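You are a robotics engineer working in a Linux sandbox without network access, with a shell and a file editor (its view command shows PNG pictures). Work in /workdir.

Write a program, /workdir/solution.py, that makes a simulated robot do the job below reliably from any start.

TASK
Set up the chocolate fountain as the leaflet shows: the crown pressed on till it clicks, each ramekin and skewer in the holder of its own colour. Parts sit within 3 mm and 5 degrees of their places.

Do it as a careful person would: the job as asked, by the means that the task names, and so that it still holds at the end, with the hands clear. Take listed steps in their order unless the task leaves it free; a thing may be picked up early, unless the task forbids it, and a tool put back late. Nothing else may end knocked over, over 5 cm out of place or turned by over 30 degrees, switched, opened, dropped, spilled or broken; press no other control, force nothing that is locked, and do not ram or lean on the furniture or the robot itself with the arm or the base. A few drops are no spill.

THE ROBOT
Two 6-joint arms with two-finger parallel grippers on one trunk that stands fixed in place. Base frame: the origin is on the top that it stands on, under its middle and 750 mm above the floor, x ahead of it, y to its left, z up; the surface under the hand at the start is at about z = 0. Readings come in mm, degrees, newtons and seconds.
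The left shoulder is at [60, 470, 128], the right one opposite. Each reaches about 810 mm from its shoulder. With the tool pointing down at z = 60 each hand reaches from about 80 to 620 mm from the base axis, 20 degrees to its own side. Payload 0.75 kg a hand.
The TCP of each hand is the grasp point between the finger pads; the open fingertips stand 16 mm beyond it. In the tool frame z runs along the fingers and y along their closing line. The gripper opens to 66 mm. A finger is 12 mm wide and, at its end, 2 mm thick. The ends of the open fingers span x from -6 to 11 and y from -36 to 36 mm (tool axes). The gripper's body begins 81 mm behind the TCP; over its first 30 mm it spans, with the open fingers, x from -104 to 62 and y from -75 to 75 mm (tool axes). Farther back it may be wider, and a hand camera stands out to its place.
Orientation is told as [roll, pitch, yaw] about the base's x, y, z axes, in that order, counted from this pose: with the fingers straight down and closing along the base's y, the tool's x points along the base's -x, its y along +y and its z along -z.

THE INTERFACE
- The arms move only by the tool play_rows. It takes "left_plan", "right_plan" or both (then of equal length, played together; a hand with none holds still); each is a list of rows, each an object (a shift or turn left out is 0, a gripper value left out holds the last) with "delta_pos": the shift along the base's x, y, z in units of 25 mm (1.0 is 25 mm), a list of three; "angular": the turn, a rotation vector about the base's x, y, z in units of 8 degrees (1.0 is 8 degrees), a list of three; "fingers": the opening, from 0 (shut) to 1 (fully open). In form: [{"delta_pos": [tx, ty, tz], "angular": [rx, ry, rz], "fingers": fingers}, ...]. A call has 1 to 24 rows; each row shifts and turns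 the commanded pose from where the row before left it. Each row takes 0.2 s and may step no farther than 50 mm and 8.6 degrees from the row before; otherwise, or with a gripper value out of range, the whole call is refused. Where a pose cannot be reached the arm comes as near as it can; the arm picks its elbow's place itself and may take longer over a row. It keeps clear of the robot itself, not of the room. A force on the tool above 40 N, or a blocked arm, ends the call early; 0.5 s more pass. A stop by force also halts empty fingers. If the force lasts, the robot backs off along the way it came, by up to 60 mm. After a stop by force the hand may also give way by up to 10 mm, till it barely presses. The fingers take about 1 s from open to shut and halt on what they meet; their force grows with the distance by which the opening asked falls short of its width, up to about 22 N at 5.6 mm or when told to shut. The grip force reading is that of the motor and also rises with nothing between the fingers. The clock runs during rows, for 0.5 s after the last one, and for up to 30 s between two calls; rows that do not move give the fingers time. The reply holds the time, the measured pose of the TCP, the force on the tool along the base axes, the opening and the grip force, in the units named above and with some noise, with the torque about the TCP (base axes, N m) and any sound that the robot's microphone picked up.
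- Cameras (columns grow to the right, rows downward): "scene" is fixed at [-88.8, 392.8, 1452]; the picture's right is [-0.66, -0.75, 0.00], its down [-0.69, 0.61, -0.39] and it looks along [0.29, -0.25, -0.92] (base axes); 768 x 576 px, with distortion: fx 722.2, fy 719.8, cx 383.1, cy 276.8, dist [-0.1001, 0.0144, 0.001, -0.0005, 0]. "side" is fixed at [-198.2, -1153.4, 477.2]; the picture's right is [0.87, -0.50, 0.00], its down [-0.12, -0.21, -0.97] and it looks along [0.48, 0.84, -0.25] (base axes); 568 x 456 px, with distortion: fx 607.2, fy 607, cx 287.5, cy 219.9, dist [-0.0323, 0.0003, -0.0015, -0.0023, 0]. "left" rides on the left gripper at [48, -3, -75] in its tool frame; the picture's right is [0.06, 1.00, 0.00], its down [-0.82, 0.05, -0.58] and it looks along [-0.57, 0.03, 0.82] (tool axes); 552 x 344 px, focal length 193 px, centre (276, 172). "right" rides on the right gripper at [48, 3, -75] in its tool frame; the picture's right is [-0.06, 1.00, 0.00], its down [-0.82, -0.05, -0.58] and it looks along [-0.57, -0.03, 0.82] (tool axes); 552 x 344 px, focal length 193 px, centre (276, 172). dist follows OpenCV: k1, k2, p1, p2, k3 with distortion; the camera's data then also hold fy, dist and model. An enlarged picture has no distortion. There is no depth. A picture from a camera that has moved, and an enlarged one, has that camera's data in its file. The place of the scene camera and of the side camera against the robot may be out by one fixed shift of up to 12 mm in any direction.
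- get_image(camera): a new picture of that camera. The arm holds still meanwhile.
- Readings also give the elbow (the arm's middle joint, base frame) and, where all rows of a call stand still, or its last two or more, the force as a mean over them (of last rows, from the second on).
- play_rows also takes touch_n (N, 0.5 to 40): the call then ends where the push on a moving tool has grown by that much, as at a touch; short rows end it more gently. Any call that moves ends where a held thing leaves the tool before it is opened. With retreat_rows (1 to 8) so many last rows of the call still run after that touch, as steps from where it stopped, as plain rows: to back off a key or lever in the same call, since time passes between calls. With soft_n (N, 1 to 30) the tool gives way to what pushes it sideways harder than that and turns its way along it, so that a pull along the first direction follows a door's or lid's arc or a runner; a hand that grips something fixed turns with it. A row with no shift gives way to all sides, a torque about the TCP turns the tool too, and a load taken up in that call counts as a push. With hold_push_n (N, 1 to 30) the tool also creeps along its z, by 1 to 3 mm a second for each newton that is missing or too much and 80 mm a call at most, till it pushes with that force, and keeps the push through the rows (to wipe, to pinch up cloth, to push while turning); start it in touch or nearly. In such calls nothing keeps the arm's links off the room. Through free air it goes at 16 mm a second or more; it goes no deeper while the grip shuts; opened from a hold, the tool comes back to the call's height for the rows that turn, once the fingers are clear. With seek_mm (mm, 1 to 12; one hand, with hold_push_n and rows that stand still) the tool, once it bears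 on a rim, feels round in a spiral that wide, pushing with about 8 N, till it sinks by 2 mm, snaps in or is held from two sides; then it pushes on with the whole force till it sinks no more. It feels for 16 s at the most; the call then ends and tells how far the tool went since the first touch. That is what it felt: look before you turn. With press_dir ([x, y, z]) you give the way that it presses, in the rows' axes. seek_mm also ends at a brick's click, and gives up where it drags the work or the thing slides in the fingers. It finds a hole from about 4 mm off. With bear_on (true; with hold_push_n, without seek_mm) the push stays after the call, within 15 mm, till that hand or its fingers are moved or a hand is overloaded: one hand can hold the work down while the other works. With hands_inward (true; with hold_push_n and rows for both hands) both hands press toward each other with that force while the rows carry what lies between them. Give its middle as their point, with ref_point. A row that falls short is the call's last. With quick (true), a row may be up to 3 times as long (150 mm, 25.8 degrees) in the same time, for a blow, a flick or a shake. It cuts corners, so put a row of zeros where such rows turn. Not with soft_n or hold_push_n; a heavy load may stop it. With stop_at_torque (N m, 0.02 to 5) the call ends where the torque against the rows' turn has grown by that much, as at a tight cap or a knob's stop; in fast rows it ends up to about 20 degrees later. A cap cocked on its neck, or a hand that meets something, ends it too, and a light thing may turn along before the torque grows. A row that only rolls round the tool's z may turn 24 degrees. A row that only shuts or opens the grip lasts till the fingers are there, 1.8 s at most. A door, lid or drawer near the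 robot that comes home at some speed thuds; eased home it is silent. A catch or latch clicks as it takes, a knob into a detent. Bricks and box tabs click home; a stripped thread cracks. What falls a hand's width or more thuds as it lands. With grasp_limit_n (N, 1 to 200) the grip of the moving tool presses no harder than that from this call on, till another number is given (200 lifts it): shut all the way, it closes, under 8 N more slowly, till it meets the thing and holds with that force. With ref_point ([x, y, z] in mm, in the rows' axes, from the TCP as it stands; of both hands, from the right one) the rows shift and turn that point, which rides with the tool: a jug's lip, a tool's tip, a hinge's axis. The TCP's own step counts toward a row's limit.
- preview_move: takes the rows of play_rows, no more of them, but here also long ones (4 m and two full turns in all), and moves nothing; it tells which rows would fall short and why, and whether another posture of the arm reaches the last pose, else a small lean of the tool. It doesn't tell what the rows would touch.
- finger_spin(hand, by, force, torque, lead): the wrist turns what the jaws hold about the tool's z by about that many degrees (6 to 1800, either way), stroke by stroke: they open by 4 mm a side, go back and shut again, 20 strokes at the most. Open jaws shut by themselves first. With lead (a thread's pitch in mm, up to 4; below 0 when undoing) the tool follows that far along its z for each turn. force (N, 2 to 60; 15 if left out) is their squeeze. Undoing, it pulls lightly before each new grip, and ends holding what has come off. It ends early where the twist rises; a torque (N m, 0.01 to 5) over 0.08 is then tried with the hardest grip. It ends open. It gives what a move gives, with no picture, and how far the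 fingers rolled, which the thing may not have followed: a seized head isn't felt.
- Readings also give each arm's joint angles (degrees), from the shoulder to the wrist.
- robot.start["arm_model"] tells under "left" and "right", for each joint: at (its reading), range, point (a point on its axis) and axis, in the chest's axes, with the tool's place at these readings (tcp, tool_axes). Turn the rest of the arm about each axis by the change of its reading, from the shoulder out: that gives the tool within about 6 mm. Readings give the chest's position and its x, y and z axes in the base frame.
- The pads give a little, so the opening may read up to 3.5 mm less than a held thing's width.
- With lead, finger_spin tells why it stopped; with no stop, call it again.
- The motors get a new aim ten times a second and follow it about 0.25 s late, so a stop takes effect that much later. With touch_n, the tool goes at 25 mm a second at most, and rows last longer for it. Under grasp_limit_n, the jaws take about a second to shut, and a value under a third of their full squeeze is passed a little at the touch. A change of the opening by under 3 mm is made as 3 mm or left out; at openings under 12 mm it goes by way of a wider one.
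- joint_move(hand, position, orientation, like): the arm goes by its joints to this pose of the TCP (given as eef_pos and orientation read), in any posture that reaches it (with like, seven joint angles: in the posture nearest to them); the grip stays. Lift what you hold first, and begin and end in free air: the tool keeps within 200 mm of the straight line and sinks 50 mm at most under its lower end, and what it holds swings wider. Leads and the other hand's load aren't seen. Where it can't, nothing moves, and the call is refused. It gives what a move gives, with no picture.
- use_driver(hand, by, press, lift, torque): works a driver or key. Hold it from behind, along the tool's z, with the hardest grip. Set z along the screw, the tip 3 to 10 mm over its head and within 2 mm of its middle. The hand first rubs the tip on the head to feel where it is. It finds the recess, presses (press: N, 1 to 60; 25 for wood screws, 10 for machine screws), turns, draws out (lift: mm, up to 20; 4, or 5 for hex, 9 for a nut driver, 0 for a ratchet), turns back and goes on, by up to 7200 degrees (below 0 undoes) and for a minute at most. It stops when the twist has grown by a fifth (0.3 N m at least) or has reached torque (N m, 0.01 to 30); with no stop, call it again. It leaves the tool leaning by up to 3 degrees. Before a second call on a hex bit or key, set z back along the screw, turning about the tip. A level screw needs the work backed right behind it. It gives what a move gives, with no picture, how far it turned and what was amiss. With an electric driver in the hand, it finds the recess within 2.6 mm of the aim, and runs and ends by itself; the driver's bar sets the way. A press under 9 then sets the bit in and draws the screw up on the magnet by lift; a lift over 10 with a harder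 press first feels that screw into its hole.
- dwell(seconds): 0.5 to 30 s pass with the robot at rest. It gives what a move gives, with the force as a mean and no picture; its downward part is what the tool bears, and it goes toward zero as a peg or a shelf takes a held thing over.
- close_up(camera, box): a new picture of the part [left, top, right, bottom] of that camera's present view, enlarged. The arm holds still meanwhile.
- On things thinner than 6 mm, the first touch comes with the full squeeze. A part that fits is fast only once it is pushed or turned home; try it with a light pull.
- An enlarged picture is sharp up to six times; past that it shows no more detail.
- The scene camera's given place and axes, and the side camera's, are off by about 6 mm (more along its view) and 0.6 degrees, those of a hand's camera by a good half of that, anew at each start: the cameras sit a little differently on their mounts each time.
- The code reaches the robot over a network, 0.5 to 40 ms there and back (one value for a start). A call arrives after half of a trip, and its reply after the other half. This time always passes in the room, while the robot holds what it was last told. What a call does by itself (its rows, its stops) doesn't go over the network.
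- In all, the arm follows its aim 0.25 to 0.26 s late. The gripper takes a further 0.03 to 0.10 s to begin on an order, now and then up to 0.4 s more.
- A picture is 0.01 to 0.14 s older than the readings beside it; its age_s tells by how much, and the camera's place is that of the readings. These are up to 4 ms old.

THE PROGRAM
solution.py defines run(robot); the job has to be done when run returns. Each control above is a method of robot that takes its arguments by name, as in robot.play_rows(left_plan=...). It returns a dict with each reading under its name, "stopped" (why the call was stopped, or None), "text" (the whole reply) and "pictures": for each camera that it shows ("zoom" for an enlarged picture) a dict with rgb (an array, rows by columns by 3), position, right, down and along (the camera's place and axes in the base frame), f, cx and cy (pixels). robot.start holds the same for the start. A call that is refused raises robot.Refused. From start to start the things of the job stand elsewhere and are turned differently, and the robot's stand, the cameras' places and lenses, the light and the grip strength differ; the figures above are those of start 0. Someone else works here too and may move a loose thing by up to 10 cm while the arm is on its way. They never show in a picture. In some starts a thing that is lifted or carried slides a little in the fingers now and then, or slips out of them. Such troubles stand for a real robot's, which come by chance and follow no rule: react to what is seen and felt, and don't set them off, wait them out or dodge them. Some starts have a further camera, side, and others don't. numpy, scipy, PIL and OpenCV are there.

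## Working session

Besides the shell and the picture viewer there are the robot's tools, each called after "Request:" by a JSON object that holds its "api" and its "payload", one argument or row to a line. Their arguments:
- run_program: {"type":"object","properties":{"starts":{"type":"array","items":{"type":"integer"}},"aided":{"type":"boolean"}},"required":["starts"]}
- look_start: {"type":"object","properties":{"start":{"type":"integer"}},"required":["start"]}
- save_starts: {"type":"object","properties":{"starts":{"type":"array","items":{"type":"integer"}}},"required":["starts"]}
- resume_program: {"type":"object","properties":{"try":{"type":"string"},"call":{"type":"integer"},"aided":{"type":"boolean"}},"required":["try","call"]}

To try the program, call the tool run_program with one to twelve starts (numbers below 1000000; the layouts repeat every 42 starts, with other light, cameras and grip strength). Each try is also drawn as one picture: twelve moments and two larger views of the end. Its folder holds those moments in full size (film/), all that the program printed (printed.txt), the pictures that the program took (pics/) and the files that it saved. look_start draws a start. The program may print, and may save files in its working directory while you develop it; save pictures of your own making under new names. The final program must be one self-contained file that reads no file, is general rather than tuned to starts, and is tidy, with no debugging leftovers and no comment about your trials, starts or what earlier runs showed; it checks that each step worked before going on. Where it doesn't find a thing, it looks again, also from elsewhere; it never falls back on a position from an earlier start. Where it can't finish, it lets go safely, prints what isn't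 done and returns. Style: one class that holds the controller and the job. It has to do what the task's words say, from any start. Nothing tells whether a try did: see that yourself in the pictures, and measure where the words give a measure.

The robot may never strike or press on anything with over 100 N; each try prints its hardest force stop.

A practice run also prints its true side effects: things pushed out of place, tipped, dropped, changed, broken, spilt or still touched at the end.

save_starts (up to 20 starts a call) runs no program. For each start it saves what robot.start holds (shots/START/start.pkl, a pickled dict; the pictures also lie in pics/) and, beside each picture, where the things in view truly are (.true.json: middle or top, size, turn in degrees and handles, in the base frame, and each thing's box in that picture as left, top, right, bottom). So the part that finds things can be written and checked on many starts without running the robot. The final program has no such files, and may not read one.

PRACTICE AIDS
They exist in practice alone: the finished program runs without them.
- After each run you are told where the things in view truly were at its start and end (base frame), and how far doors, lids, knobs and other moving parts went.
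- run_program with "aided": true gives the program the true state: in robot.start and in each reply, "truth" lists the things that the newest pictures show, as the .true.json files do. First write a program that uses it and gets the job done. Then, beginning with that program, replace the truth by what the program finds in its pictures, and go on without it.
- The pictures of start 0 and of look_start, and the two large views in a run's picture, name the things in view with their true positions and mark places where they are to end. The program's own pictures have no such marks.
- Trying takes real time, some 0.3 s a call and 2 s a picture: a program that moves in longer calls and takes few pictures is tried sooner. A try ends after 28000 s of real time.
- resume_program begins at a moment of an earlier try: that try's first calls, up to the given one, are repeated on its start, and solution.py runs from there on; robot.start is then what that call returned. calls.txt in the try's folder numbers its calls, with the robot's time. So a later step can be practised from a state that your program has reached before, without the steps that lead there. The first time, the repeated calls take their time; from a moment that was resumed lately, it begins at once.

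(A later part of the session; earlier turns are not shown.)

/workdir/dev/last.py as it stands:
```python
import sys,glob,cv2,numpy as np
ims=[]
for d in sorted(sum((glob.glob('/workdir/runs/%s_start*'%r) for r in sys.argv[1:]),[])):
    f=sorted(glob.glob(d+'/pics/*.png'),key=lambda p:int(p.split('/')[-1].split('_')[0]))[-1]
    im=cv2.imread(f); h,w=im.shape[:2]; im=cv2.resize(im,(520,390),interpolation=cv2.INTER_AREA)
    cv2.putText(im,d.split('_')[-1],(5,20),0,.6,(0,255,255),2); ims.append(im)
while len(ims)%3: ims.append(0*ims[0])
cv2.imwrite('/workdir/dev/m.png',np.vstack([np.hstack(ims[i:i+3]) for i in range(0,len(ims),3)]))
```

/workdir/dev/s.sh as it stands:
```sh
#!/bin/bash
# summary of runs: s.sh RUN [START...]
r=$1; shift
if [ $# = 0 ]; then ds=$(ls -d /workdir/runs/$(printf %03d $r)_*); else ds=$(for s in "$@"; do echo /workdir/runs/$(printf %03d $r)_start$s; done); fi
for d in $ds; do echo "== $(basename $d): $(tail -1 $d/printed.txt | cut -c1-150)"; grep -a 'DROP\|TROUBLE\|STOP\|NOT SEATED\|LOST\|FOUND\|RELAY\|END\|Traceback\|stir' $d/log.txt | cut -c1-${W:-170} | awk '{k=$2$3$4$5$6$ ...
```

View /workdir/dev/m.png

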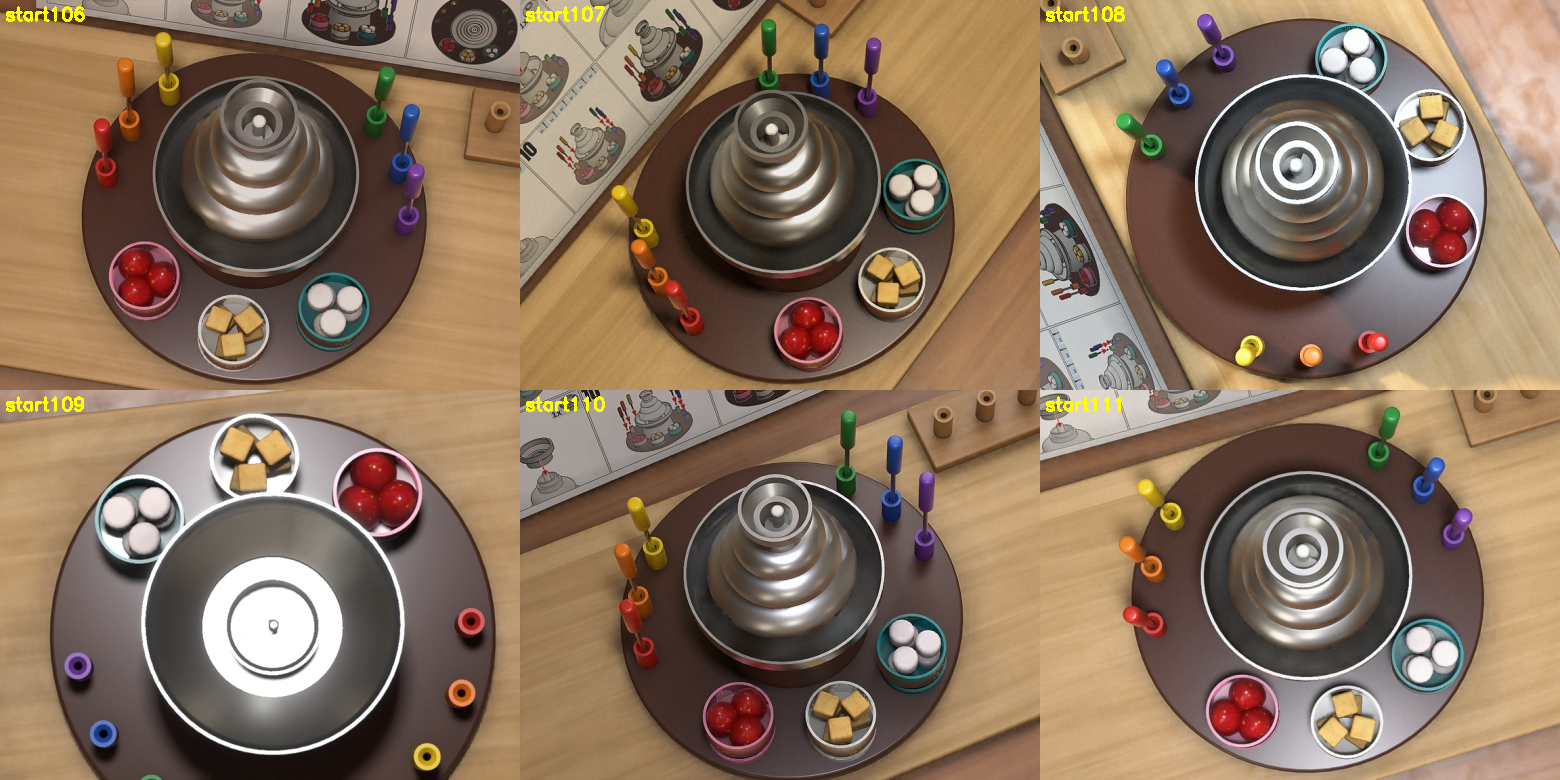

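Request:
{"api": "run_program", "payload": {
  "starts": [109,112,113,114,115,116]
}}

```text
start 109: the program ran to its end; ended at 836 s after 625 calls; force stops 0; side effects: none; picture: runs/034_start109/film.png
truly, at the start (base frame, mm): fountain base middle [347.0, 71.0, 54.0], turned -90.0 degrees; fountain basin middle [406.0, 308.0, 32.0], turned -90.0 degrees; auger middle [447.0, 443.0, 95.0], turned -90.0 degrees; fountain tower middle [360.0, -129.0, 77.0], turned -90.0 degrees; large tier middle [333.0, 501.0, 25.0], turned 86.0 degrees; medium tier middle [188.0, 363.0, 24.0], turned 8.0 degrees; small tier middle [360.0, -217.0, 24.0], turned -90.0 degrees; strawberry ramekin middle [155.0, -229.0, 27.0], turned 93.0 degrees; sponge ramekin middle [277.0, -192.0, 34.0], turned 67.0 degrees; marshmallow ramekin middle [239.0, -326.0, 34.0], turned 56.0 degrees; dipping skewer middle [455.0, -144.0, 88.0], turned -90.0 degrees; dipping skewer middle [452.0, -302.0, 88.0], turned -90.0 degrees; dipping skewer middle [452.0, -224.0, 88.0], turned -90.0 degrees; dipping skewer middle [455.0, -108.0, 88.0], turned -90.0 degrees; dipping skewer middle [456.0, -262.0, 88.0], turned -90.0 degrees; dipping skewer middle [455.0, -186.0, 88.0], turned -90.0 degrees
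truly, at the end (base frame, mm): fountain base middle [347.0, 71.0, 54.0], turned -90.0 degrees; fountain basin middle [347.0, 70.0, 98.0], turned -109.0 degrees; auger middle [347.0, 70.0, 153.0], turned -143.0 degrees; fountain tower middle [347.0, 69.0, 147.0], turned -83.0 degrees; large tier middle [347.0, 68.0, 136.0], turned 7.0 degrees; medium tier middle [347.0, 68.0, 165.0], turned 147.0 degrees; small tier middle [347.0, 69.0, 191.0], turned -41.0 degrees; strawberry ramekin middle [272.0, 145.0, 46.0], turned -60.0 degrees; sponge ramekin middle [242.0, 71.0, 46.0], turned 68.0 degrees; marshmallow ramekin middle [272.0, -3.0, 46.0], turned 87.0 degrees; dipping skewer middle [354.0, 191.0, 88.0], turned 8.0 degrees; dipping skewer middle [396.0, 181.0, 88.0], turned 24.0 degrees; dipping skewer middle [432.0, 156.0, 88.0], turned 39.0 degrees; dipping skewer middle [431.0, -13.0, 88.0], turned -122.0 degrees; dipping skewer middle [397.0, -39.0, 88.0], turned -71.0 degrees; dipping skewer middle [358.0, -47.0, 88.0], turned -61.0 degrees
The fountain is set up.

start 112: the program ran to its end; ended at 851 s after 643 calls; force stops 0; side effects: none; picture: runs/034_start112/film.png
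truly, at the start (base frame, mm): fountain base middle [347.0, 71.0, 54.0], turned -90.0 degrees; fountain basin middle [406.0, 308.0, 32.0], turned -90.0 degrees; auger middle [447.0, 443.0, 95.0], turned -90.0 degrees; fountain tower middle [338.0, -136.0, 77.0], turned 93.0 degrees; large tier middle [246.0, 495.0, 25.0], turned -135.0 degrees; medium tier middle [216.0, 327.0, 25.0], turned -106.0 degrees; small tier middle [360.0, -217.0, 24.0], turned -90.0 degrees; strawberry ramekin middle [268.0, -124.0, 34.0], turned -90.0 degrees; sponge ramekin middle [273.0, -258.0, 34.0], turned 133.0 degrees; marshmallow ramekin middle [266.0, -396.0, 27.0], turned 9.0 degrees; dipping skewer middle [455.0, -143.0, 88.0], turned -90.0 degrees; dipping skewer middle [452.0, -302.0, 88.0], turned -90.0 degrees; dipping skewer middle [452.0, -224.0, 88.0], turned -90.0 degrees; dipping skewer middle [455.0, -108.0, 88.0], turned -90.0 degrees; dipping skewer middle [456.0, -261.0, 88.0], turned -90.0 degrees; dipping skewer middle [455.0, -186.0, 88.0], turned -90.0 degrees
truly, at the end (base frame, mm): fountain base middle [347.0, 71.0, 54.0], turned -90.0 degrees; fountain basin middle [348.0, 70.0, 98.0], turned -119.0 degrees; auger middle [347.0, 71.0, 153.0], turned -143.0 degrees; fountain tower middle [349.0, 70.0, 147.0], turned 109.0 degrees; large tier middle [349.0, 70.0, 136.0], turned 64.0 degrees; medium tier middle [349.0, 69.0, 165.0], turned -116.0 degrees; small tier middle [349.0, 70.0, 191.0], turned -41.0 degrees; strawberry ramekin middle [272.0, 143.0, 46.0], turned -90.0 degrees; sponge ramekin middle [242.0, 70.0, 46.0], turned 133.0 degrees; marshmallow ramekin middle [272.0, -2.0, 46.0], turned 140.0 degrees; dipping skewer middle [353.0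, 193.0, 88.0], turned 11.0 degrees; dipping skewer middle [396.0, 182.0, 88.0], turned 29.0 degrees; dipping skewer middle [431.0, 157.0, 88.0], turned 41.0 degrees; dipping skewer middle [432.0, -10.0, 88.0], turned -120.0 degrees; dipping skewer middle [398.0, -36.0, 88.0], turned -70.0 degrees; dipping skewer middle [356.0, -47.0, 88.0], turned -60.0 degrees
The fountain is set up.

start 113: the program ran to its end; ended at 919 s after 657 calls; force stops 0; side effects: none; picture: runs/034_start113/film.png
truly, at the start (base frame, mm): fountain base middle [347.0, 71.0, 54.0], turned -90.0 degrees; fountain basin middle [406.0, 308.0, 32.0], turned -90.0 degrees; auger middle [447.0, 443.0, 95.0], turned -90.0 degrees; fountain tower middle [360.0, -129.0, 77.0], turned -90.0 degrees; large tier middle [307.0, 426.0, 27.0], turned -90.0 degrees; medium tier middle [255.0, 283.0, 25.0], turned -90.0 degrees; small tier middle [360.0, -217.0, 24.0], turned -90.0 degrees; strawberry ramekin middle [149.0, -245.0, 27.0], turned -94.0 degrees; sponge ramekin middle [150.0, -345.0, 27.0], turned -91.0 degrees; marshmallow ramekin middle [239.0, -132.0, 34.0], turned 180.0 degrees; dipping skewer middle [455.0, -143.0, 88.0], turned -90.0 degrees; dipping skewer middle [452.0, -302.0, 88.0], turned -90.0 degrees; dipping skewer middle [452.0, -224.0, 88.0], turned -90.0 degrees; dipping skewer middle [455.0, -108.0, 88.0], turned -90.0 degrees; dipping skewer middle [456.0, -261.0, 88.0], turned -90.0 degrees; dipping skewer middle [455.0, -186.0, 88.0], turned -90.0 degrees
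truly, at the end (base frame, mm): fountain base middle [347.0, 71.0, 54.0], turned -90.0 degrees; fountain basin middle [346.0, 71.0, 98.0], turned -109.0 degrees; auger middle [347.0, 71.0, 153.0], turned -144.0 degrees; fountain tower middle [346.0, 71.0, 147.0], turned -83.0 degrees; large tier middle [346.0, 71.0, 136.0], turned -128.0 degrees; medium tier middle [345.0, 71.0, 165.0], turned -100.0 degrees; small tier middle [346.0, 71.0, 191.0], turned -42.0 degrees; strawberry ramekin middle [272.0, 144.0, 46.0], turned 76.0 degrees; sponge ramekin middle [242.0, 71.0, 46.0], turned 37.0 degrees; marshmallow ramekin middle [271.0, -2.0, 46.0], turned -171.0 degrees; dipping skewer middle [353.0, 190.0, 88.0], turned 31.0 degrees; dipping skewer middle [396.0, 181.0, 88.0], turned 21.0 degrees; dipping skewer middle [431.0, 156.0, 88.0], turned 29.0 degrees; dipping skewer middle [432.0, -14.0, 88.0], turned -121.0 degrees; dipping skewer middle [400.0, -38.0, 88.0], turned -69.0 degrees; dipping skewer middle [356.0, -46.0, 88.0], turned -70.0 degrees
The fountain is set up.

start 114: the program ran to its end; ended at 836 s after 622 calls; force stops 0; side effects: none; picture: runs/034_start114/film.png
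truly, at the start (base frame, mm): fountain base middle [347.0, 71.0, 54.0], turned -90.0 degrees; fountain basin middle [406.0, 308.0, 32.0], turned -90.0 degrees; auger middle [447.0, 443.0, 95.0], turned -90.0 degrees; fountain tower middle [360.0, -129.0, 77.0], turned -90.0 degrees; large tier middle [307.0, 426.0, 27.0], turned -90.0 degrees; medium tier middle [188.0, 303.0, 24.0], turned -2.0 degrees; small tier middle [451.0, -387.0, 12.0], turned 164.0 degrees; strawberry ramekin middle [177.0, -264.0, 28.0], turned 108.0 degrees; sponge ramekin middle [278.0, -243.0, 34.0], turned 16.0 degrees; marshmallow ramekin middle [263.0, -134.0, 34.0], turned -131.0 degrees; dipping skewer middle [455.0, -144.0, 88.0], turned -90.0 degrees; dipping skewer middle [452.0, -302.0, 88.0], turned -90.0 degrees; dipping skewer middle [452.0, -224.0, 88.0], turned -90.0 degrees; dipping skewer middle [455.0, -108.0, 88.0], turned -90.0 degrees; dipping skewer middle [456.0, -262.0, 88.0], turned -90.0 degrees; dipping skewer middle [455.0, -186.0, 88.0], turned -90.0 degrees
truly, at the end (base frame, mm): fountain base middle [347.0, 71.0, 54.0], turned -90.0 degrees; fountain basin middle [347.0, 72.0, 98.0], turned -110.0 degrees; auger middle [347.0, 71.0, 153.0], turned -143.0 degrees; fountain tower middle [347.0, 72.0, 147.0], turned -79.0 degrees; large tier middle [347.0, 72.0, 136.0], turned -131.0 degrees; medium tier middle [348.0, 72.0, 165.0], turned 29.0 degrees; small tier middle [347.0, 72.0, 191.0], turned -56.0 degrees; strawberry ramekin middle [272.0, 145.0, 46.0], turned -10.0 degrees; sponge ramekin middle [242.0, 70.0, 46.0], turned 15.0 degrees; marshmallow ramekin middle [271.0, -2.0, 46.0], turned -122.0 degrees; dipping skewer middle [358.0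, 189.0, 88.0], turned 32.0 degrees; dipping skewer middle [399.0, 182.0, 88.0], turned 33.0 degrees; dipping skewer middle [432.0, 155.0, 88.0], turned 40.0 degrees; dipping skewer middle [433.0, -14.0, 88.0], turned -121.0 degrees; dipping skewer middle [397.0, -38.0, 88.0], turned -70.0 degrees; dipping skewer middle [353.0, -49.0, 88.0], turned -71.0 degrees
The fountain is set up.

start 115: the program ran to its end; ended at 871 s after 673 calls; force stops 0; side effects: none; picture: runs/034_start115/film.png
truly, at the start (base frame, mm): fountain base middle [397.0, 71.0, 54.0], turned -90.0 degrees; fountain basin middle [456.0, 308.0, 32.0], turned -90.0 degrees; auger middle [497.0, 443.0, 95.0], turned -90.0 degrees; fountain tower middle [410.0, -129.0, 77.0], turned -90.0 degrees; large tier middle [280.0, 442.0, 27.0], turned -42.0 degrees; medium tier middle [305.0, 283.0, 25.0], turned -90.0 degrees; small tier middle [398.0, -255.0, 24.0], turned -14.0 degrees; strawberry ramekin middle [318.0, -124.0, 34.0], turned -90.0 degrees; sponge ramekin middle [227.0, -145.0, 28.0], turned 125.0 degrees; marshmallow ramekin middle [284.0, -313.0, 34.0], turned 160.0 degrees; dipping skewer middle [505.0, -143.0, 88.0], turned -90.0 degrees; dipping skewer middle [502.0, -302.0, 88.0], turned -90.0 degrees; dipping skewer middle [502.0, -224.0, 88.0], turned -90.0 degrees; dipping skewer middle [505.0, -108.0, 88.0], turned -90.0 degrees; dipping skewer middle [506.0, -262.0, 88.0], turned -90.0 degrees; dipping skewer middle [505.0, -186.0, 88.0], turned -90.0 degrees
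truly, at the end (base frame, mm): fountain base middle [397.0, 71.0, 54.0], turned -90.0 degrees; fountain basin middle [396.0, 72.0, 98.0], turned -121.0 degrees; auger middle [397.0, 71.0, 153.0], turned -135.0 degrees; fountain tower middle [397.0, 72.0, 147.0], turned -80.0 degrees; large tier middle [397.0, 72.0, 136.0], turned -81.0 degrees; medium tier middle [396.0, 72.0, 165.0], turned -101.0 degrees; small tier middle [397.0, 72.0, 191.0], turned 127.0 degrees; strawberry ramekin middle [321.0, 145.0, 46.0], turned -71.0 degrees; sponge ramekin middle [292.0, 71.0, 46.0], turned 55.0 degrees; marshmallow ramekin middle [322.0, -1.0, 46.0], turned 180.0 degrees; dipping skewer middle [404.0, 192.0, 88.0], turned 0.0 degrees; dipping skewer middle [446.0, 181.0, 88.0], turned 24.0 degrees; dipping skewer middle [482.0, 156.0, 88.0], turned 32.0 degrees; dipping skewer middle [482.0, -10.0, 88.0], turned -120.0 degrees; dipping skewer middle [449.0, -40.0, 88.0], turned -84.0 degrees; dipping skewer middle [408.0, -48.0, 88.0], turned -120.0 degrees
The fountain is set up.

start 116: the program ran to its end; ended at 863 s after 647 calls; force stops 0; side effects: none; picture: runs/034_start116/film.png
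truly, at the start (base frame, mm): fountain base middle [347.0, 71.0, 54.0], turned -90.0 degrees; fountain basin middle [406.0, 308.0, 32.0], turned -90.0 degrees; auger middle [447.0, 443.0, 95.0], turned -90.0 degrees; fountain tower middle [324.0, -121.0, 77.0], turned -144.0 degrees; large tier middle [307.0, 426.0, 27.0], turned -90.0 degrees; medium tier middle [217.0, 297.0, 25.0], turned 169.0 degrees; small tier middle [324.0, -243.0, 24.0], turned 170.0 degrees; strawberry ramekin middle [246.0, -127.0, 34.0], turned 9.0 degrees; sponge ramekin middle [230.0, -207.0, 34.0], turned -93.0 degrees; marshmallow ramekin middle [147.0, -295.0, 27.0], turned 92.0 degrees; dipping skewer middle [455.0, -143.0, 88.0], turned -90.0 degrees; dipping skewer middle [452.0, -302.0, 88.0], turned -90.0 degrees; dipping skewer middle [452.0, -224.0, 88.0], turned -90.0 degrees; dipping skewer middle [455.0, -108.0, 88.0], turned -90.0 degrees; dipping skewer middle [456.0, -261.0, 88.0], turned -90.0 degrees; dipping skewer middle [455.0, -186.0, 88.0], turned -90.0 degrees
truly, at the end (base frame, mm): fountain base middle [347.0, 71.0, 54.0], turned -90.0 degrees; fountain basin middle [348.0, 72.0, 98.0], turned -107.0 degrees; auger middle [347.0, 71.0, 153.0], turned -133.0 degrees; fountain tower middle [349.0, 71.0, 147.0], turned -123.0 degrees; large tier middle [349.0, 71.0, 136.0], turned -129.0 degrees; medium tier middle [350.0, 72.0, 165.0], turned 169.0 degrees; small tier middle [349.0, 72.0, 191.0], turned -101.0 degrees; strawberry ramekin middle [271.0, 143.0, 46.0], turned 12.0 degrees; sponge ramekin middle [243.0, 71.0, 46.0], turned -103.0 degrees; marshmallow ramekin middle [272.0, -1.0, 46.0], turned -50.0 degrees; dipping skewer middle [358.0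, 190.0, 88.0], turned 31.0 degrees; dipping skewer middle [396.0, 178.0, 88.0], turned 31.0 degrees; dipping skewer middle [436.0, 153.0, 88.0], turned 41.0 degrees; dipping skewer middle [431.0, -11.0, 88.0], turned -121.0 degrees; dipping skewer middle [398.0, -35.0, 88.0], turned -69.0 degrees; dipping skewer middle [357.0, -46.0, 88.0], turned -70.0 degrees
The fountain is set up.
```

```bash
cd /workdir/dev; ./s.sh 34 | grep -v ' stir \|LOST' | cut -c1-170; python last.py 034; ls ../runs/034_start116 | grep -v state; ls ../runs/034_start116/film; cat ../runs/034_start116/printed.txt; ls /workdir /workdir/dev
```

```text
== 034_start109: The fountain is set up.
 625 END 1033s cpu 67s mem 592MB
== 034_start112: The fountain is set up.
 643 END 1086s cpu 71s mem 599MB
== 034_start113: The fountain is set up.
 124   RELAY None None 29.0s
 124   RELAY ('right', 150, 31.6) [ 118.2 -118.    27. ] t90.0 29.0s
 657 END 1156s cpu 130s mem 648MB
== 034_start114: The fountain is set up.
 309 TROUBLE RuntimeError('the small tier is not where it was') < install fetch close_in aim_at
 319 FOUND small tier [ 386.  -442.1   -0.2] t0.1 None
 622 END 1049s cpu 70s mem 558MB
== 034_start115: The fountain is set up.
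 355 TROUBLE RuntimeError('the crown is not where it was') < install fetch close_in aim_at
 380 FOUND crown [ 375.2 -356.8   17.3] t67.1 None
 595 TROUBLE RuntimeError('the skewer has moved in the fingers') < install place pass_gate look_at_seat look_in_hand
 673 END 1077s cpu 93s mem 758MB
== 034_start116: The fountain is set up.
 121 TROUBLE RuntimeError('the ramekin slid in the fingers') < install fetch lift
 647 END 1042s cpu 74s mem 609MB
calls.pkl
calls.txt
film
film.png
fits
log.txt
pics
printed.txt
solution.py
00_0s.png
01_44s.png
02_67s.png
03_101s.png
04_152s.png
05_196s.png
06_279s.png
07_352s.png
08_485s.png
09_670s.png
10_745s.png
11_863s.png
The fountain is set up.
/workdir:
dev
pics
runs
shots
solution.py
start0

/workdir/dev:
__pycache__
a.png
b.png
bundle.py
calib.pkl
common.py
dbg.py
drops_off.txt
e1.py
e19.py
e2.py
e20.py
e21.py
e22.py
e23.py
e24.py
e3.py
e4.py
ed.py
gates.py
gates2.py
gates3.py
harness.py
job.py
l.sh
last.py
lib.py
m.png
m.py
m0.png
m1.png
m2.png
missdata.py
mk.sh
models0.py
mont.py
mouths.py
o1.txt
o2.txt
plot.py
probe.npz
probe.py
rec.py
replay.py
s.sh
sag.npy
skewers.pkl
slips.py
solution_025.py
src
src_v1
src_v2
src_v3
src_v4
t1.py
t10.py
t11.py
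t12.py
t13.py
t14.py
t15.py
t16.py
t17.py
t18.py
t19.py
t2.py
t20.py
t21.py
t22.py
t23.py
t24.py
t25.py
t26.py
t27.py
t28.py
t29.py
t3.py
t30.py
t31.py
t32.py
t33.py
t34.py
t35.py
t36.py
t37.py
t38.py
t39.py
t4.py
t40.py
t41.py
t42.py
t43.py
t44.py
t45.py
t46.py
t47.py
t5.py
t6.py
t7.py
t8.py
t9.py
tipdata.py
tipdet.py
tipeval.py
tips.py
tm.sh
vis.py
wrapper.py
```

View /workdir/dev/m.png

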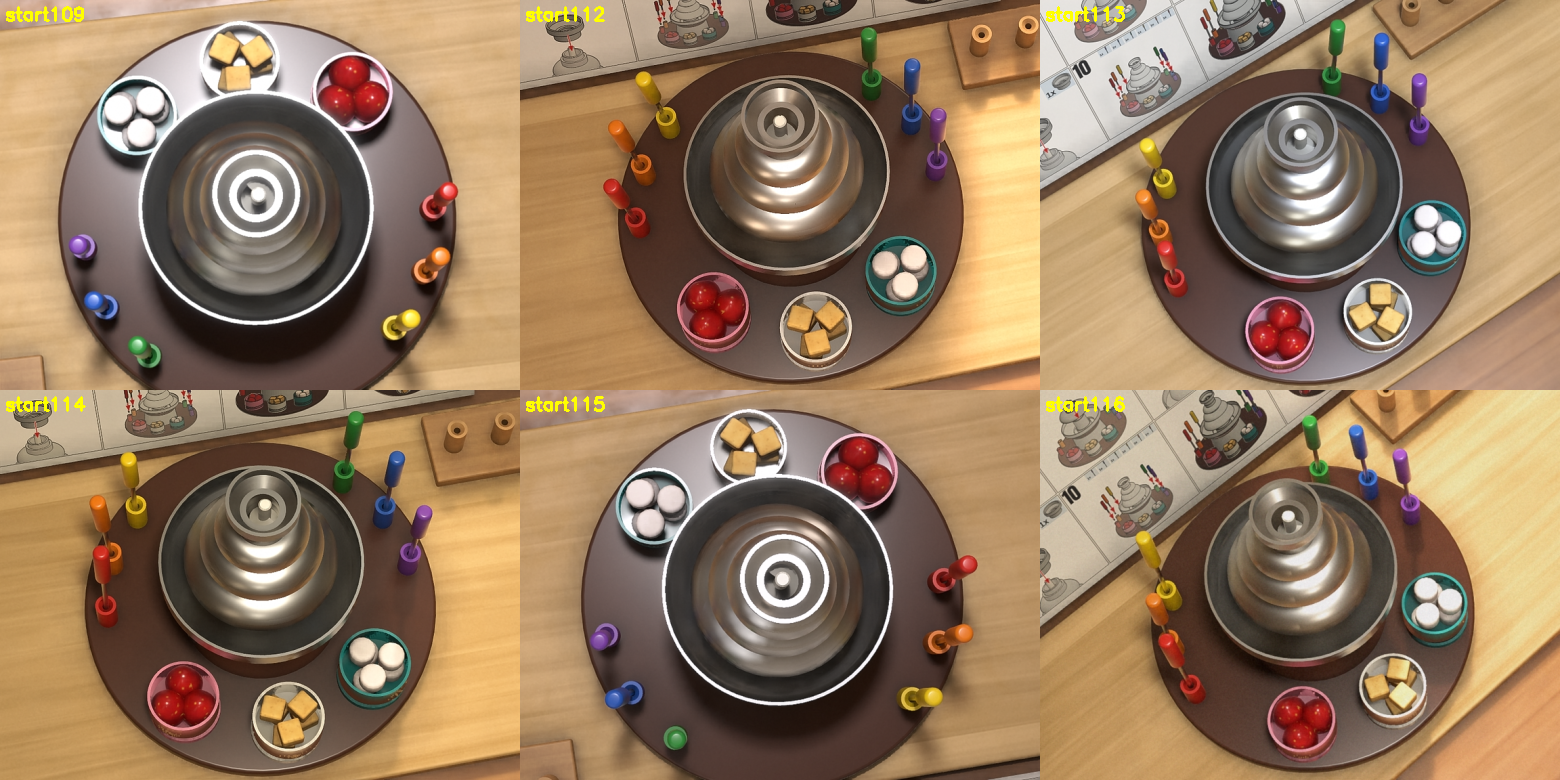

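Request:
{"api": "run_program", "payload": {
  "starts": [117,118,119,120,121,122]
}}

```text
start 117: the program ran to its end; ended at 863 s after 635 calls; force stops 0; side effects: none; picture: runs/035_start117/film.png
truly, at the start (base frame, mm): fountain base middle [347.0, 71.0, 54.0], turned -90.0 degrees; fountain basin middle [406.0, 308.0, 32.0], turned -90.0 degrees; auger middle [447.0, 443.0, 95.0], turned -90.0 degrees; fountain tower middle [380.0, -118.0, 77.0], turned 85.0 degrees; large tier middle [261.0, 485.0, 27.0], turned -57.0 degrees; medium tier middle [244.0, 331.0, 25.0], turned -6.0 degrees; small tier middle [338.0, -241.0, 24.0], turned -31.0 degrees; strawberry ramekin middle [239.0, -124.0, 34.0], turned -23.0 degrees; sponge ramekin middle [175.0, -320.0, 28.0], turned -160.0 degrees; marshmallow ramekin middle [207.0, -208.0, 34.0], turned 15.0 degrees; dipping skewer middle [455.0, -144.0, 88.0], turned -90.0 degrees; dipping skewer middle [452.0, -302.0, 88.0], turned -90.0 degrees; dipping skewer middle [452.0, -224.0, 88.0], turned -90.0 degrees; dipping skewer middle [455.0, -108.0, 88.0], turned -90.0 degrees; dipping skewer middle [456.0, -262.0, 88.0], turned -90.0 degrees; dipping skewer middle [455.0, -186.0, 88.0], turned -90.0 degrees
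truly, at the end (base frame, mm): fountain base middle [347.0, 71.0, 54.0], turned -90.0 degrees; fountain basin middle [347.0, 73.0, 98.0], turned -110.0 degrees; auger middle [347.0, 72.0, 153.0], turned -135.0 degrees; fountain tower middle [347.0, 73.0, 147.0], turned 91.0 degrees; large tier middle [347.0, 74.0, 136.0], turned -106.0 degrees; medium tier middle [347.0, 73.0, 165.0], turned -15.0 degrees; small tier middle [347.0, 74.0, 191.0], turned 89.0 degrees; strawberry ramekin middle [271.0, 145.0, 46.0], turned -14.0 degrees; sponge ramekin middle [242.0, 72.0, 46.0], turned 57.0 degrees; marshmallow ramekin middle [272.0, -1.0, 46.0], turned 24.0 degrees; dipping skewer middle [355.0, 188.0, 88.0], turned 29.0 degrees; dipping skewer middle [396.0, 179.0, 88.0], turned 29.0 degrees; dipping skewer middle [432.0, 152.0, 88.0], turned 41.0 degrees; dipping skewer middle [432.0, -14.0, 88.0], turned -119.0 degrees; dipping skewer middle [401.0, -37.0, 88.0], turned -69.0 degrees; dipping skewer middle [357.0, -50.0, 88.0], turned -73.0 degrees
The fountain is set up.

start 118: the program ran to its end; ended at 831 s after 608 calls; force stops 0; side effects: none; picture: runs/035_start118/film.png
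truly, at the start (base frame, mm): fountain base middle [297.0, 71.0, 54.0], turned -90.0 degrees; fountain basin middle [356.0, 308.0, 32.0], turned -90.0 degrees; auger middle [397.0, 443.0, 95.0], turned -90.0 degrees; fountain tower middle [310.0, -129.0, 77.0], turned -90.0 degrees; large tier middle [250.0, 485.0, 27.0], turned 160.0 degrees; medium tier middle [129.0, 318.0, 22.0], turned 162.0 degrees; small tier middle [289.0, -219.0, 24.0], turned 8.0 degrees; strawberry ramekin middle [168.0, -165.0, 34.0], turned 146.0 degrees; sponge ramekin middle [127.0, -274.0, 28.0], turned -99.0 degrees; marshmallow ramekin middle [223.0, -392.0, 27.0], turned -6.0 degrees; dipping skewer middle [405.0, -144.0, 88.0], turned -90.0 degrees; dipping skewer middle [402.0, -302.0, 88.0], turned -90.0 degrees; dipping skewer middle [402.0, -224.0, 88.0], turned -90.0 degrees; dipping skewer middle [405.0, -108.0, 88.0], turned -90.0 degrees; dipping skewer middle [406.0, -262.0, 88.0], turned -90.0 degrees; dipping skewer middle [405.0, -186.0, 88.0], turned -90.0 degrees
truly, at the end (base frame, mm): fountain base middle [297.0, 71.0, 54.0], turned -90.0 degrees; fountain basin middle [298.0, 70.0, 98.0], turned -117.0 degrees; auger middle [297.0, 71.0, 153.0], turned -139.0 degrees; fountain tower middle [298.0, 69.0, 147.0], turned -73.0 degrees; large tier middle [299.0, 69.0, 136.0], turned 86.0 degrees; medium tier middle [299.0, 69.0, 165.0], turned -48.0 degrees; small tier middle [299.0, 69.0, 191.0], turned 19.0 degrees; strawberry ramekin middle [221.0, 143.0, 46.0], turned 159.0 degrees; sponge ramekin middle [192.0, 71.0, 46.0], turned -161.0 degrees; marshmallow ramekin middle [222.0, -1.0, 46.0], turned -132.0 degrees; dipping skewer middle [305.0, 192.0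, 88.0], turned -5.0 degrees; dipping skewer middle [346.0, 181.0, 88.0], turned 9.0 degrees; dipping skewer middle [384.0, 157.0, 88.0], turned 30.0 degrees; dipping skewer middle [381.0, -11.0, 88.0], turned -120.0 degrees; dipping skewer middle [345.0, -40.0, 88.0], turned -57.0 degrees; dipping skewer middle [306.0, -46.0, 88.0], turned -70.0 degrees
The fountain is set up.

start 119: the program ran to its end; ended at 880 s after 663 calls; force stops 0; side effects: none; picture: runs/035_start119/film.png
truly, at the start (base frame, mm): fountain base middle [397.0, 21.0, 54.0], turned -90.0 degrees; fountain basin middle [456.0, 258.0, 32.0], turned -90.0 degrees; auger middle [497.0, 393.0, 95.0], turned -90.0 degrees; fountain tower middle [433.0, -154.0, 77.0], turned 3.0 degrees; large tier middle [278.0, 386.0, 27.0], turned -92.0 degrees; medium tier middle [305.0, 233.0, 25.0], turned -90.0 degrees; small tier middle [544.0, -431.0, 18.0], turned -104.0 degrees; strawberry ramekin middle [255.0, -189.0, 34.0], turned 143.0 degrees; sponge ramekin middle [198.0, -339.0, 27.0], turned -82.0 degrees; marshmallow ramekin middle [331.0, -296.0, 34.0], turned -126.0 degrees; dipping skewer middle [505.0, -194.0, 88.0], turned -90.0 degrees; dipping skewer middle [502.0, -352.0, 88.0], turned -90.0 degrees; dipping skewer middle [502.0, -274.0, 88.0], turned -90.0 degrees; dipping skewer middle [505.0, -158.0, 88.0], turned -90.0 degrees; dipping skewer middle [506.0, -312.0, 88.0], turned -90.0 degrees; dipping skewer middle [505.0, -236.0, 88.0], turned -90.0 degrees
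truly, at the end (base frame, mm): fountain base middle [398.0, 21.0, 54.0], turned -90.0 degrees; fountain basin middle [397.0, 22.0, 98.0], turned -109.0 degrees; auger middle [398.0, 21.0, 153.0], turned -131.0 degrees; fountain tower middle [398.0, 22.0, 147.0], turned 94.0 degrees; large tier middle [399.0, 22.0, 136.0], turned -121.0 degrees; medium tier middle [399.0, 22.0, 165.0], turned -121.0 degrees; small tier middle [398.0, 22.0, 191.0], turned -53.0 degrees; strawberry ramekin middle [322.0, 94.0, 46.0], turned -179.0 degrees; sponge ramekin middle [293.0, 20.0, 46.0], turned 29.0 degrees; marshmallow ramekin middle [323.0, -53.0, 46.0], turned -95.0 degrees; dipping skewer middle [404.0, 141.0, 88.0], turned 12.0 degrees; dipping skewer middle [450.0, 129.0, 88.0], turned 40.0 degrees; dipping skewer middle [481.0, 106.0, 88.0], turned 40.0 degrees; dipping skewer middle [481.0, -65.0, 88.0], turned -131.0 degrees; dipping skewer middle [451.0, -86.0, 88.0], turned -49.0 degrees; dipping skewer middle [405.0, -97.0, 88.0], turned -71.0 degrees
The fountain is set up.

start 120: the program ran to its end; ended at 883 s after 433 calls; force stops 0; side effects: none; picture: runs/035_start120/film.png
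truly, at the start (base frame, mm): fountain base middle [347.0, 71.0, 54.0], turned -90.0 degrees; fountain basin middle [406.0, 308.0, 32.0], turned -90.0 degrees; auger middle [447.0, 443.0, 95.0], turned -90.0 degrees; fountain tower middle [360.0, -129.0, 77.0], turned -90.0 degrees; large tier middle [228.0, 434.0, 27.0], turned 130.0 degrees; medium tier middle [202.0, 279.0, 25.0], turned 105.0 degrees; small tier middle [308.0, -381.0, 18.0], turned 63.0 degrees; strawberry ramekin middle [158.0, -124.0, 27.0], turned 30.0 degrees; sponge ramekin middle [203.0, -231.0, 34.0], turned -85.0 degrees; marshmallow ramekin middle [206.0, -335.0, 34.0], turned 15.0 degrees; dipping skewer middle [455.0, -143.0, 88.0], turned -90.0 degrees; dipping skewer middle [452.0, -302.0, 88.0], turned -90.0 degrees; dipping skewer middle [452.0, -224.0, 88.0], turned -90.0 degrees; dipping skewer middle [455.0, -108.0, 88.0], turned -90.0 degrees; dipping skewer middle [456.0, -261.0, 88.0], turned -90.0 degrees; dipping skewer middle [455.0, -186.0, 88.0], turned -90.0 degrees
truly, at the end (base frame, mm): fountain base middle [347.0, 71.0, 54.0], turned -90.0 degrees; fountain basin middle [348.0, 70.0, 98.0], turned -120.0 degrees; auger middle [329.0, 28.0, 117.0], turned -138.0 degrees; fountain tower middle [360.0, -129.0, 77.0], turned -90.0 degrees; large tier middle [228.0, 434.0, 27.0], turned 130.0 degrees; medium tier middle [202.0, 279.0, 25.0], turned 105.0 degrees; small tier middle [308.0, -381.0, 18.0], turned 63.0 degrees; strawberry ramekin middle [272.0, 145.0, 46.0], turned -135.0 degrees; sponge ramekin middle [242.0, 72.0, 46.0], turned -96.0 degrees; marshmallow ramekin middle [272.0, -1.0, 46.0], turned 34.0 degrees; dipping skewer middle [455.0,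 -143.0, 88.0], turned -90.0 degrees; dipping skewer middle [452.0, -302.0, 88.0], turned -90.0 degrees; dipping skewer middle [452.0, -224.0, 88.0], turned -90.0 degrees; dipping skewer middle [455.0, -108.0, 88.0], turned -90.0 degrees; dipping skewer middle [456.0, -261.0, 88.0], turned -90.0 degrees; dipping skewer middle [455.0, -186.0, 88.0], turned -90.0 degrees
Not in place: auger, tower, large tier, medium tier, small tier, crown, skewer, skewer, skewer, skewer, skewer, skewer - the grip on the auger failed

start 121: the program ran to its end; ended at 857 s after 636 calls; force stops 0; side effects: none; picture: runs/035_start121/film.png
truly, at the start (base frame, mm): fountain base middle [393.0, 77.0, 54.0], turned -90.0 degrees; fountain basin middle [450.0, 314.0, 32.0], turned -90.0 degrees; auger middle [490.0, 449.0, 95.0], turned -90.0 degrees; fountain tower middle [368.0, -132.0, 77.0], turned 179.0 degrees; large tier middle [350.0, 432.0, 27.0], turned -90.0 degrees; medium tier middle [299.0, 288.0, 25.0], turned -90.0 degrees; small tier middle [435.0, -381.0, 12.0], turned -51.0 degrees; strawberry ramekin middle [275.0, -114.0, 34.0], turned 157.0 degrees; sponge ramekin middle [195.0, -258.0, 27.0], turned 87.0 degrees; marshmallow ramekin middle [334.0, -320.0, 34.0], turned 155.0 degrees; dipping skewer middle [502.0, -137.0, 88.0], turned -90.0 degrees; dipping skewer middle [500.0, -296.0, 88.0], turned -90.0 degrees; dipping skewer middle [499.0, -218.0, 88.0], turned -90.0 degrees; dipping skewer middle [501.0, -102.0, 88.0], turned -90.0 degrees; dipping skewer middle [504.0, -255.0, 88.0], turned -90.0 degrees; dipping skewer middle [502.0, -180.0, 88.0], turned -90.0 degrees
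truly, at the end (base frame, mm): fountain base middle [393.0, 77.0, 54.0], turned -90.0 degrees; fountain basin middle [393.0, 77.0, 98.0], turned -119.0 degrees; auger middle [392.0, 77.0, 153.0], turned -138.0 degrees; fountain tower middle [393.0, 77.0, 147.0], turned -168.0 degrees; large tier middle [393.0, 77.0, 136.0], turned -129.0 degrees; medium tier middle [393.0, 77.0, 165.0], turned -99.0 degrees; small tier middle [393.0, 77.0, 191.0], turned -121.0 degrees; strawberry ramekin middle [317.0, 149.0, 46.0], turned 177.0 degrees; sponge ramekin middle [288.0, 77.0, 46.0], turned -1.0 degrees; marshmallow ramekin middle [317.0, 4.0, 46.0], turned -175.0 degrees; dipping skewer middle [399.0, 196.0, 88.0], turned 10.0 degrees; dipping skewer middle [442.0, 189.0, 88.0], turned 30.0 degrees; dipping skewer middle [481.0, 162.0, 88.0], turned 41.0 degrees; dipping skewer middle [478.0, -9.0, 88.0], turned -121.0 degrees; dipping skewer middle [446.0, -33.0, 88.0], turned -80.0 degrees; dipping skewer middle [400.0, -46.0, 88.0], turned -70.0 degrees
The fountain is set up.

start 122: the program ran to its end; ended at 833 s after 630 calls; force stops 0; side effects: none; picture: runs/035_start122/film.png
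truly, at the start (base frame, mm): fountain base middle [347.0, 71.0, 54.0], turned -90.0 degrees; fountain basin middle [406.0, 308.0, 32.0], turned -90.0 degrees; auger middle [447.0, 443.0, 95.0], turned -90.0 degrees; fountain tower middle [360.0, -129.0, 77.0], turned -90.0 degrees; large tier middle [320.0, 474.0, 27.0], turned 101.0 degrees; medium tier middle [227.0, 291.0, 25.0], turned -33.0 degrees; small tier middle [456.0, -396.0, 12.0], turned 100.0 degrees; strawberry ramekin middle [177.0, -173.0, 28.0], turned -62.0 degrees; sponge ramekin middle [268.0, -212.0, 34.0], turned -90.0 degrees; marshmallow ramekin middle [239.0, -302.0, 34.0], turned 176.0 degrees; dipping skewer middle [455.0, -144.0, 88.0], turned -90.0 degrees; dipping skewer middle [452.0, -302.0, 88.0], turned -90.0 degrees; dipping skewer middle [452.0, -224.0, 88.0], turned -90.0 degrees; dipping skewer middle [455.0, -108.0, 88.0], turned -90.0 degrees; dipping skewer middle [456.0, -262.0, 88.0], turned -90.0 degrees; dipping skewer middle [455.0, -186.0, 88.0], turned -90.0 degrees
truly, at the end (base frame, mm): fountain base middle [347.0, 71.0, 54.0], turned -90.0 degrees; fountain basin middle [349.0, 71.0, 98.0], turned -111.0 degrees; auger middle [348.0, 71.0, 153.0], turned -140.0 degrees; fountain tower middle [349.0, 71.0, 147.0], turned -81.0 degrees; large tier middle [350.0, 71.0, 136.0], turned 50.0 degrees; medium tier middle [350.0, 71.0, 165.0], turned -35.0 degrees; small tier middle [350.0, 71.0, 191.0], turned 70.0 degrees; strawberry ramekin middle [273.0, 143.0, 46.0], turned -11.0 degrees; sponge ramekin middle [243.0, 71.0, 46.0], turned -92.0 degrees; marshmallow ramekin middle [272.0, -2.0, 46.0], turned -156.0 degrees; dipping skewer middle [357.0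, 189.0, 88.0], turned 31.0 degrees; dipping skewer middle [395.0, 178.0, 88.0], turned 29.0 degrees; dipping skewer middle [431.0, 156.0, 88.0], turned 8.0 degrees; dipping skewer middle [432.0, -15.0, 88.0], turned -120.0 degrees; dipping skewer middle [399.0, -40.0, 88.0], turned -70.0 degrees; dipping skewer middle [357.0, -46.0, 88.0], turned -70.0 degrees
The fountain is set up.
```

```bash
cd /workdir/dev; ./s.sh 35 | grep -v ' stir \|LOST' | cut -c1-170; python last.py 035
```

```text
== 035_start117: The fountain is set up.
 635 END 1109s cpu 75s mem 580MB
== 035_start118: The fountain is set up.
 608 END 1041s cpu 73s mem 588MB
== 035_start119: The fountain is set up.
 150 NOT SEATED ramekin [-3.  -9.7  3.6] t3.9
 663 END 1105s cpu 81s mem 602MB
== 035_start120: Not in place: auger, tower, large tier, medium tier, small tier, crown, skewer, skewer, skewer, skewer, skewer, skewer - the grip on the auger failed
 183 TROUBLE RuntimeError('out of reach') < install place glide line
 196 NOT SEATED auger [-12.9 -14.   -2.3] t11.7
 204 FOUND auger [362.9 101.9  99.4] t73.0 None
 204 NOT SEATED auger [21.  29.1 17.4] t73.0
 216 TROUBLE RuntimeError('the grip on the auger failed') < install fetch close_in
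 229 FOUND auger [362.2  79.3  89.9] t65.4 None
 229 NOT SEATED auger [20.2  6.6  7.9] t65.4
 238 TROUBLE RuntimeError('the grip on the auger failed') < install fetch close_in
 249 NOT SEATED auger [17.9  4.3  3.5] t63.7
 258 TROUBLE RuntimeError('the grip on the auger failed') < install fetch close_in
 268 NOT SEATED auger [19.6  6.9  4.1] t64.1
 277 TROUBLE RuntimeError('the grip on the auger failed') < install fetch close_in
 360 TROUBLE RuntimeError("the auger can't be found") < install find_again
 367 FOUND auger [362.6  79.9  89.9] t65.3 None
 367 NOT SEATED auger [20.7  7.1  7.9] t65.3
 371 TROUBLE RuntimeError('the auger is not where it was') < install fetch close_in aim_at
 385 FOUND auger [372.9  97.6  90.3] t65.5 None
 394 TROUBLE RuntimeError('the grip on the auger failed') < install fetch close_in
 408 FOUND auger [368.9  94.7  97.7] t66.0 None
 408 NOT SEATED auger [27.  21.9 15.7] t66.0
== 035_start121: The fountain is set up.
 636 END 1050s cpu 74s mem 615MB
== 035_start122: The fountain is set up.
 630 END 992s cpu 76s mem 604MB
```

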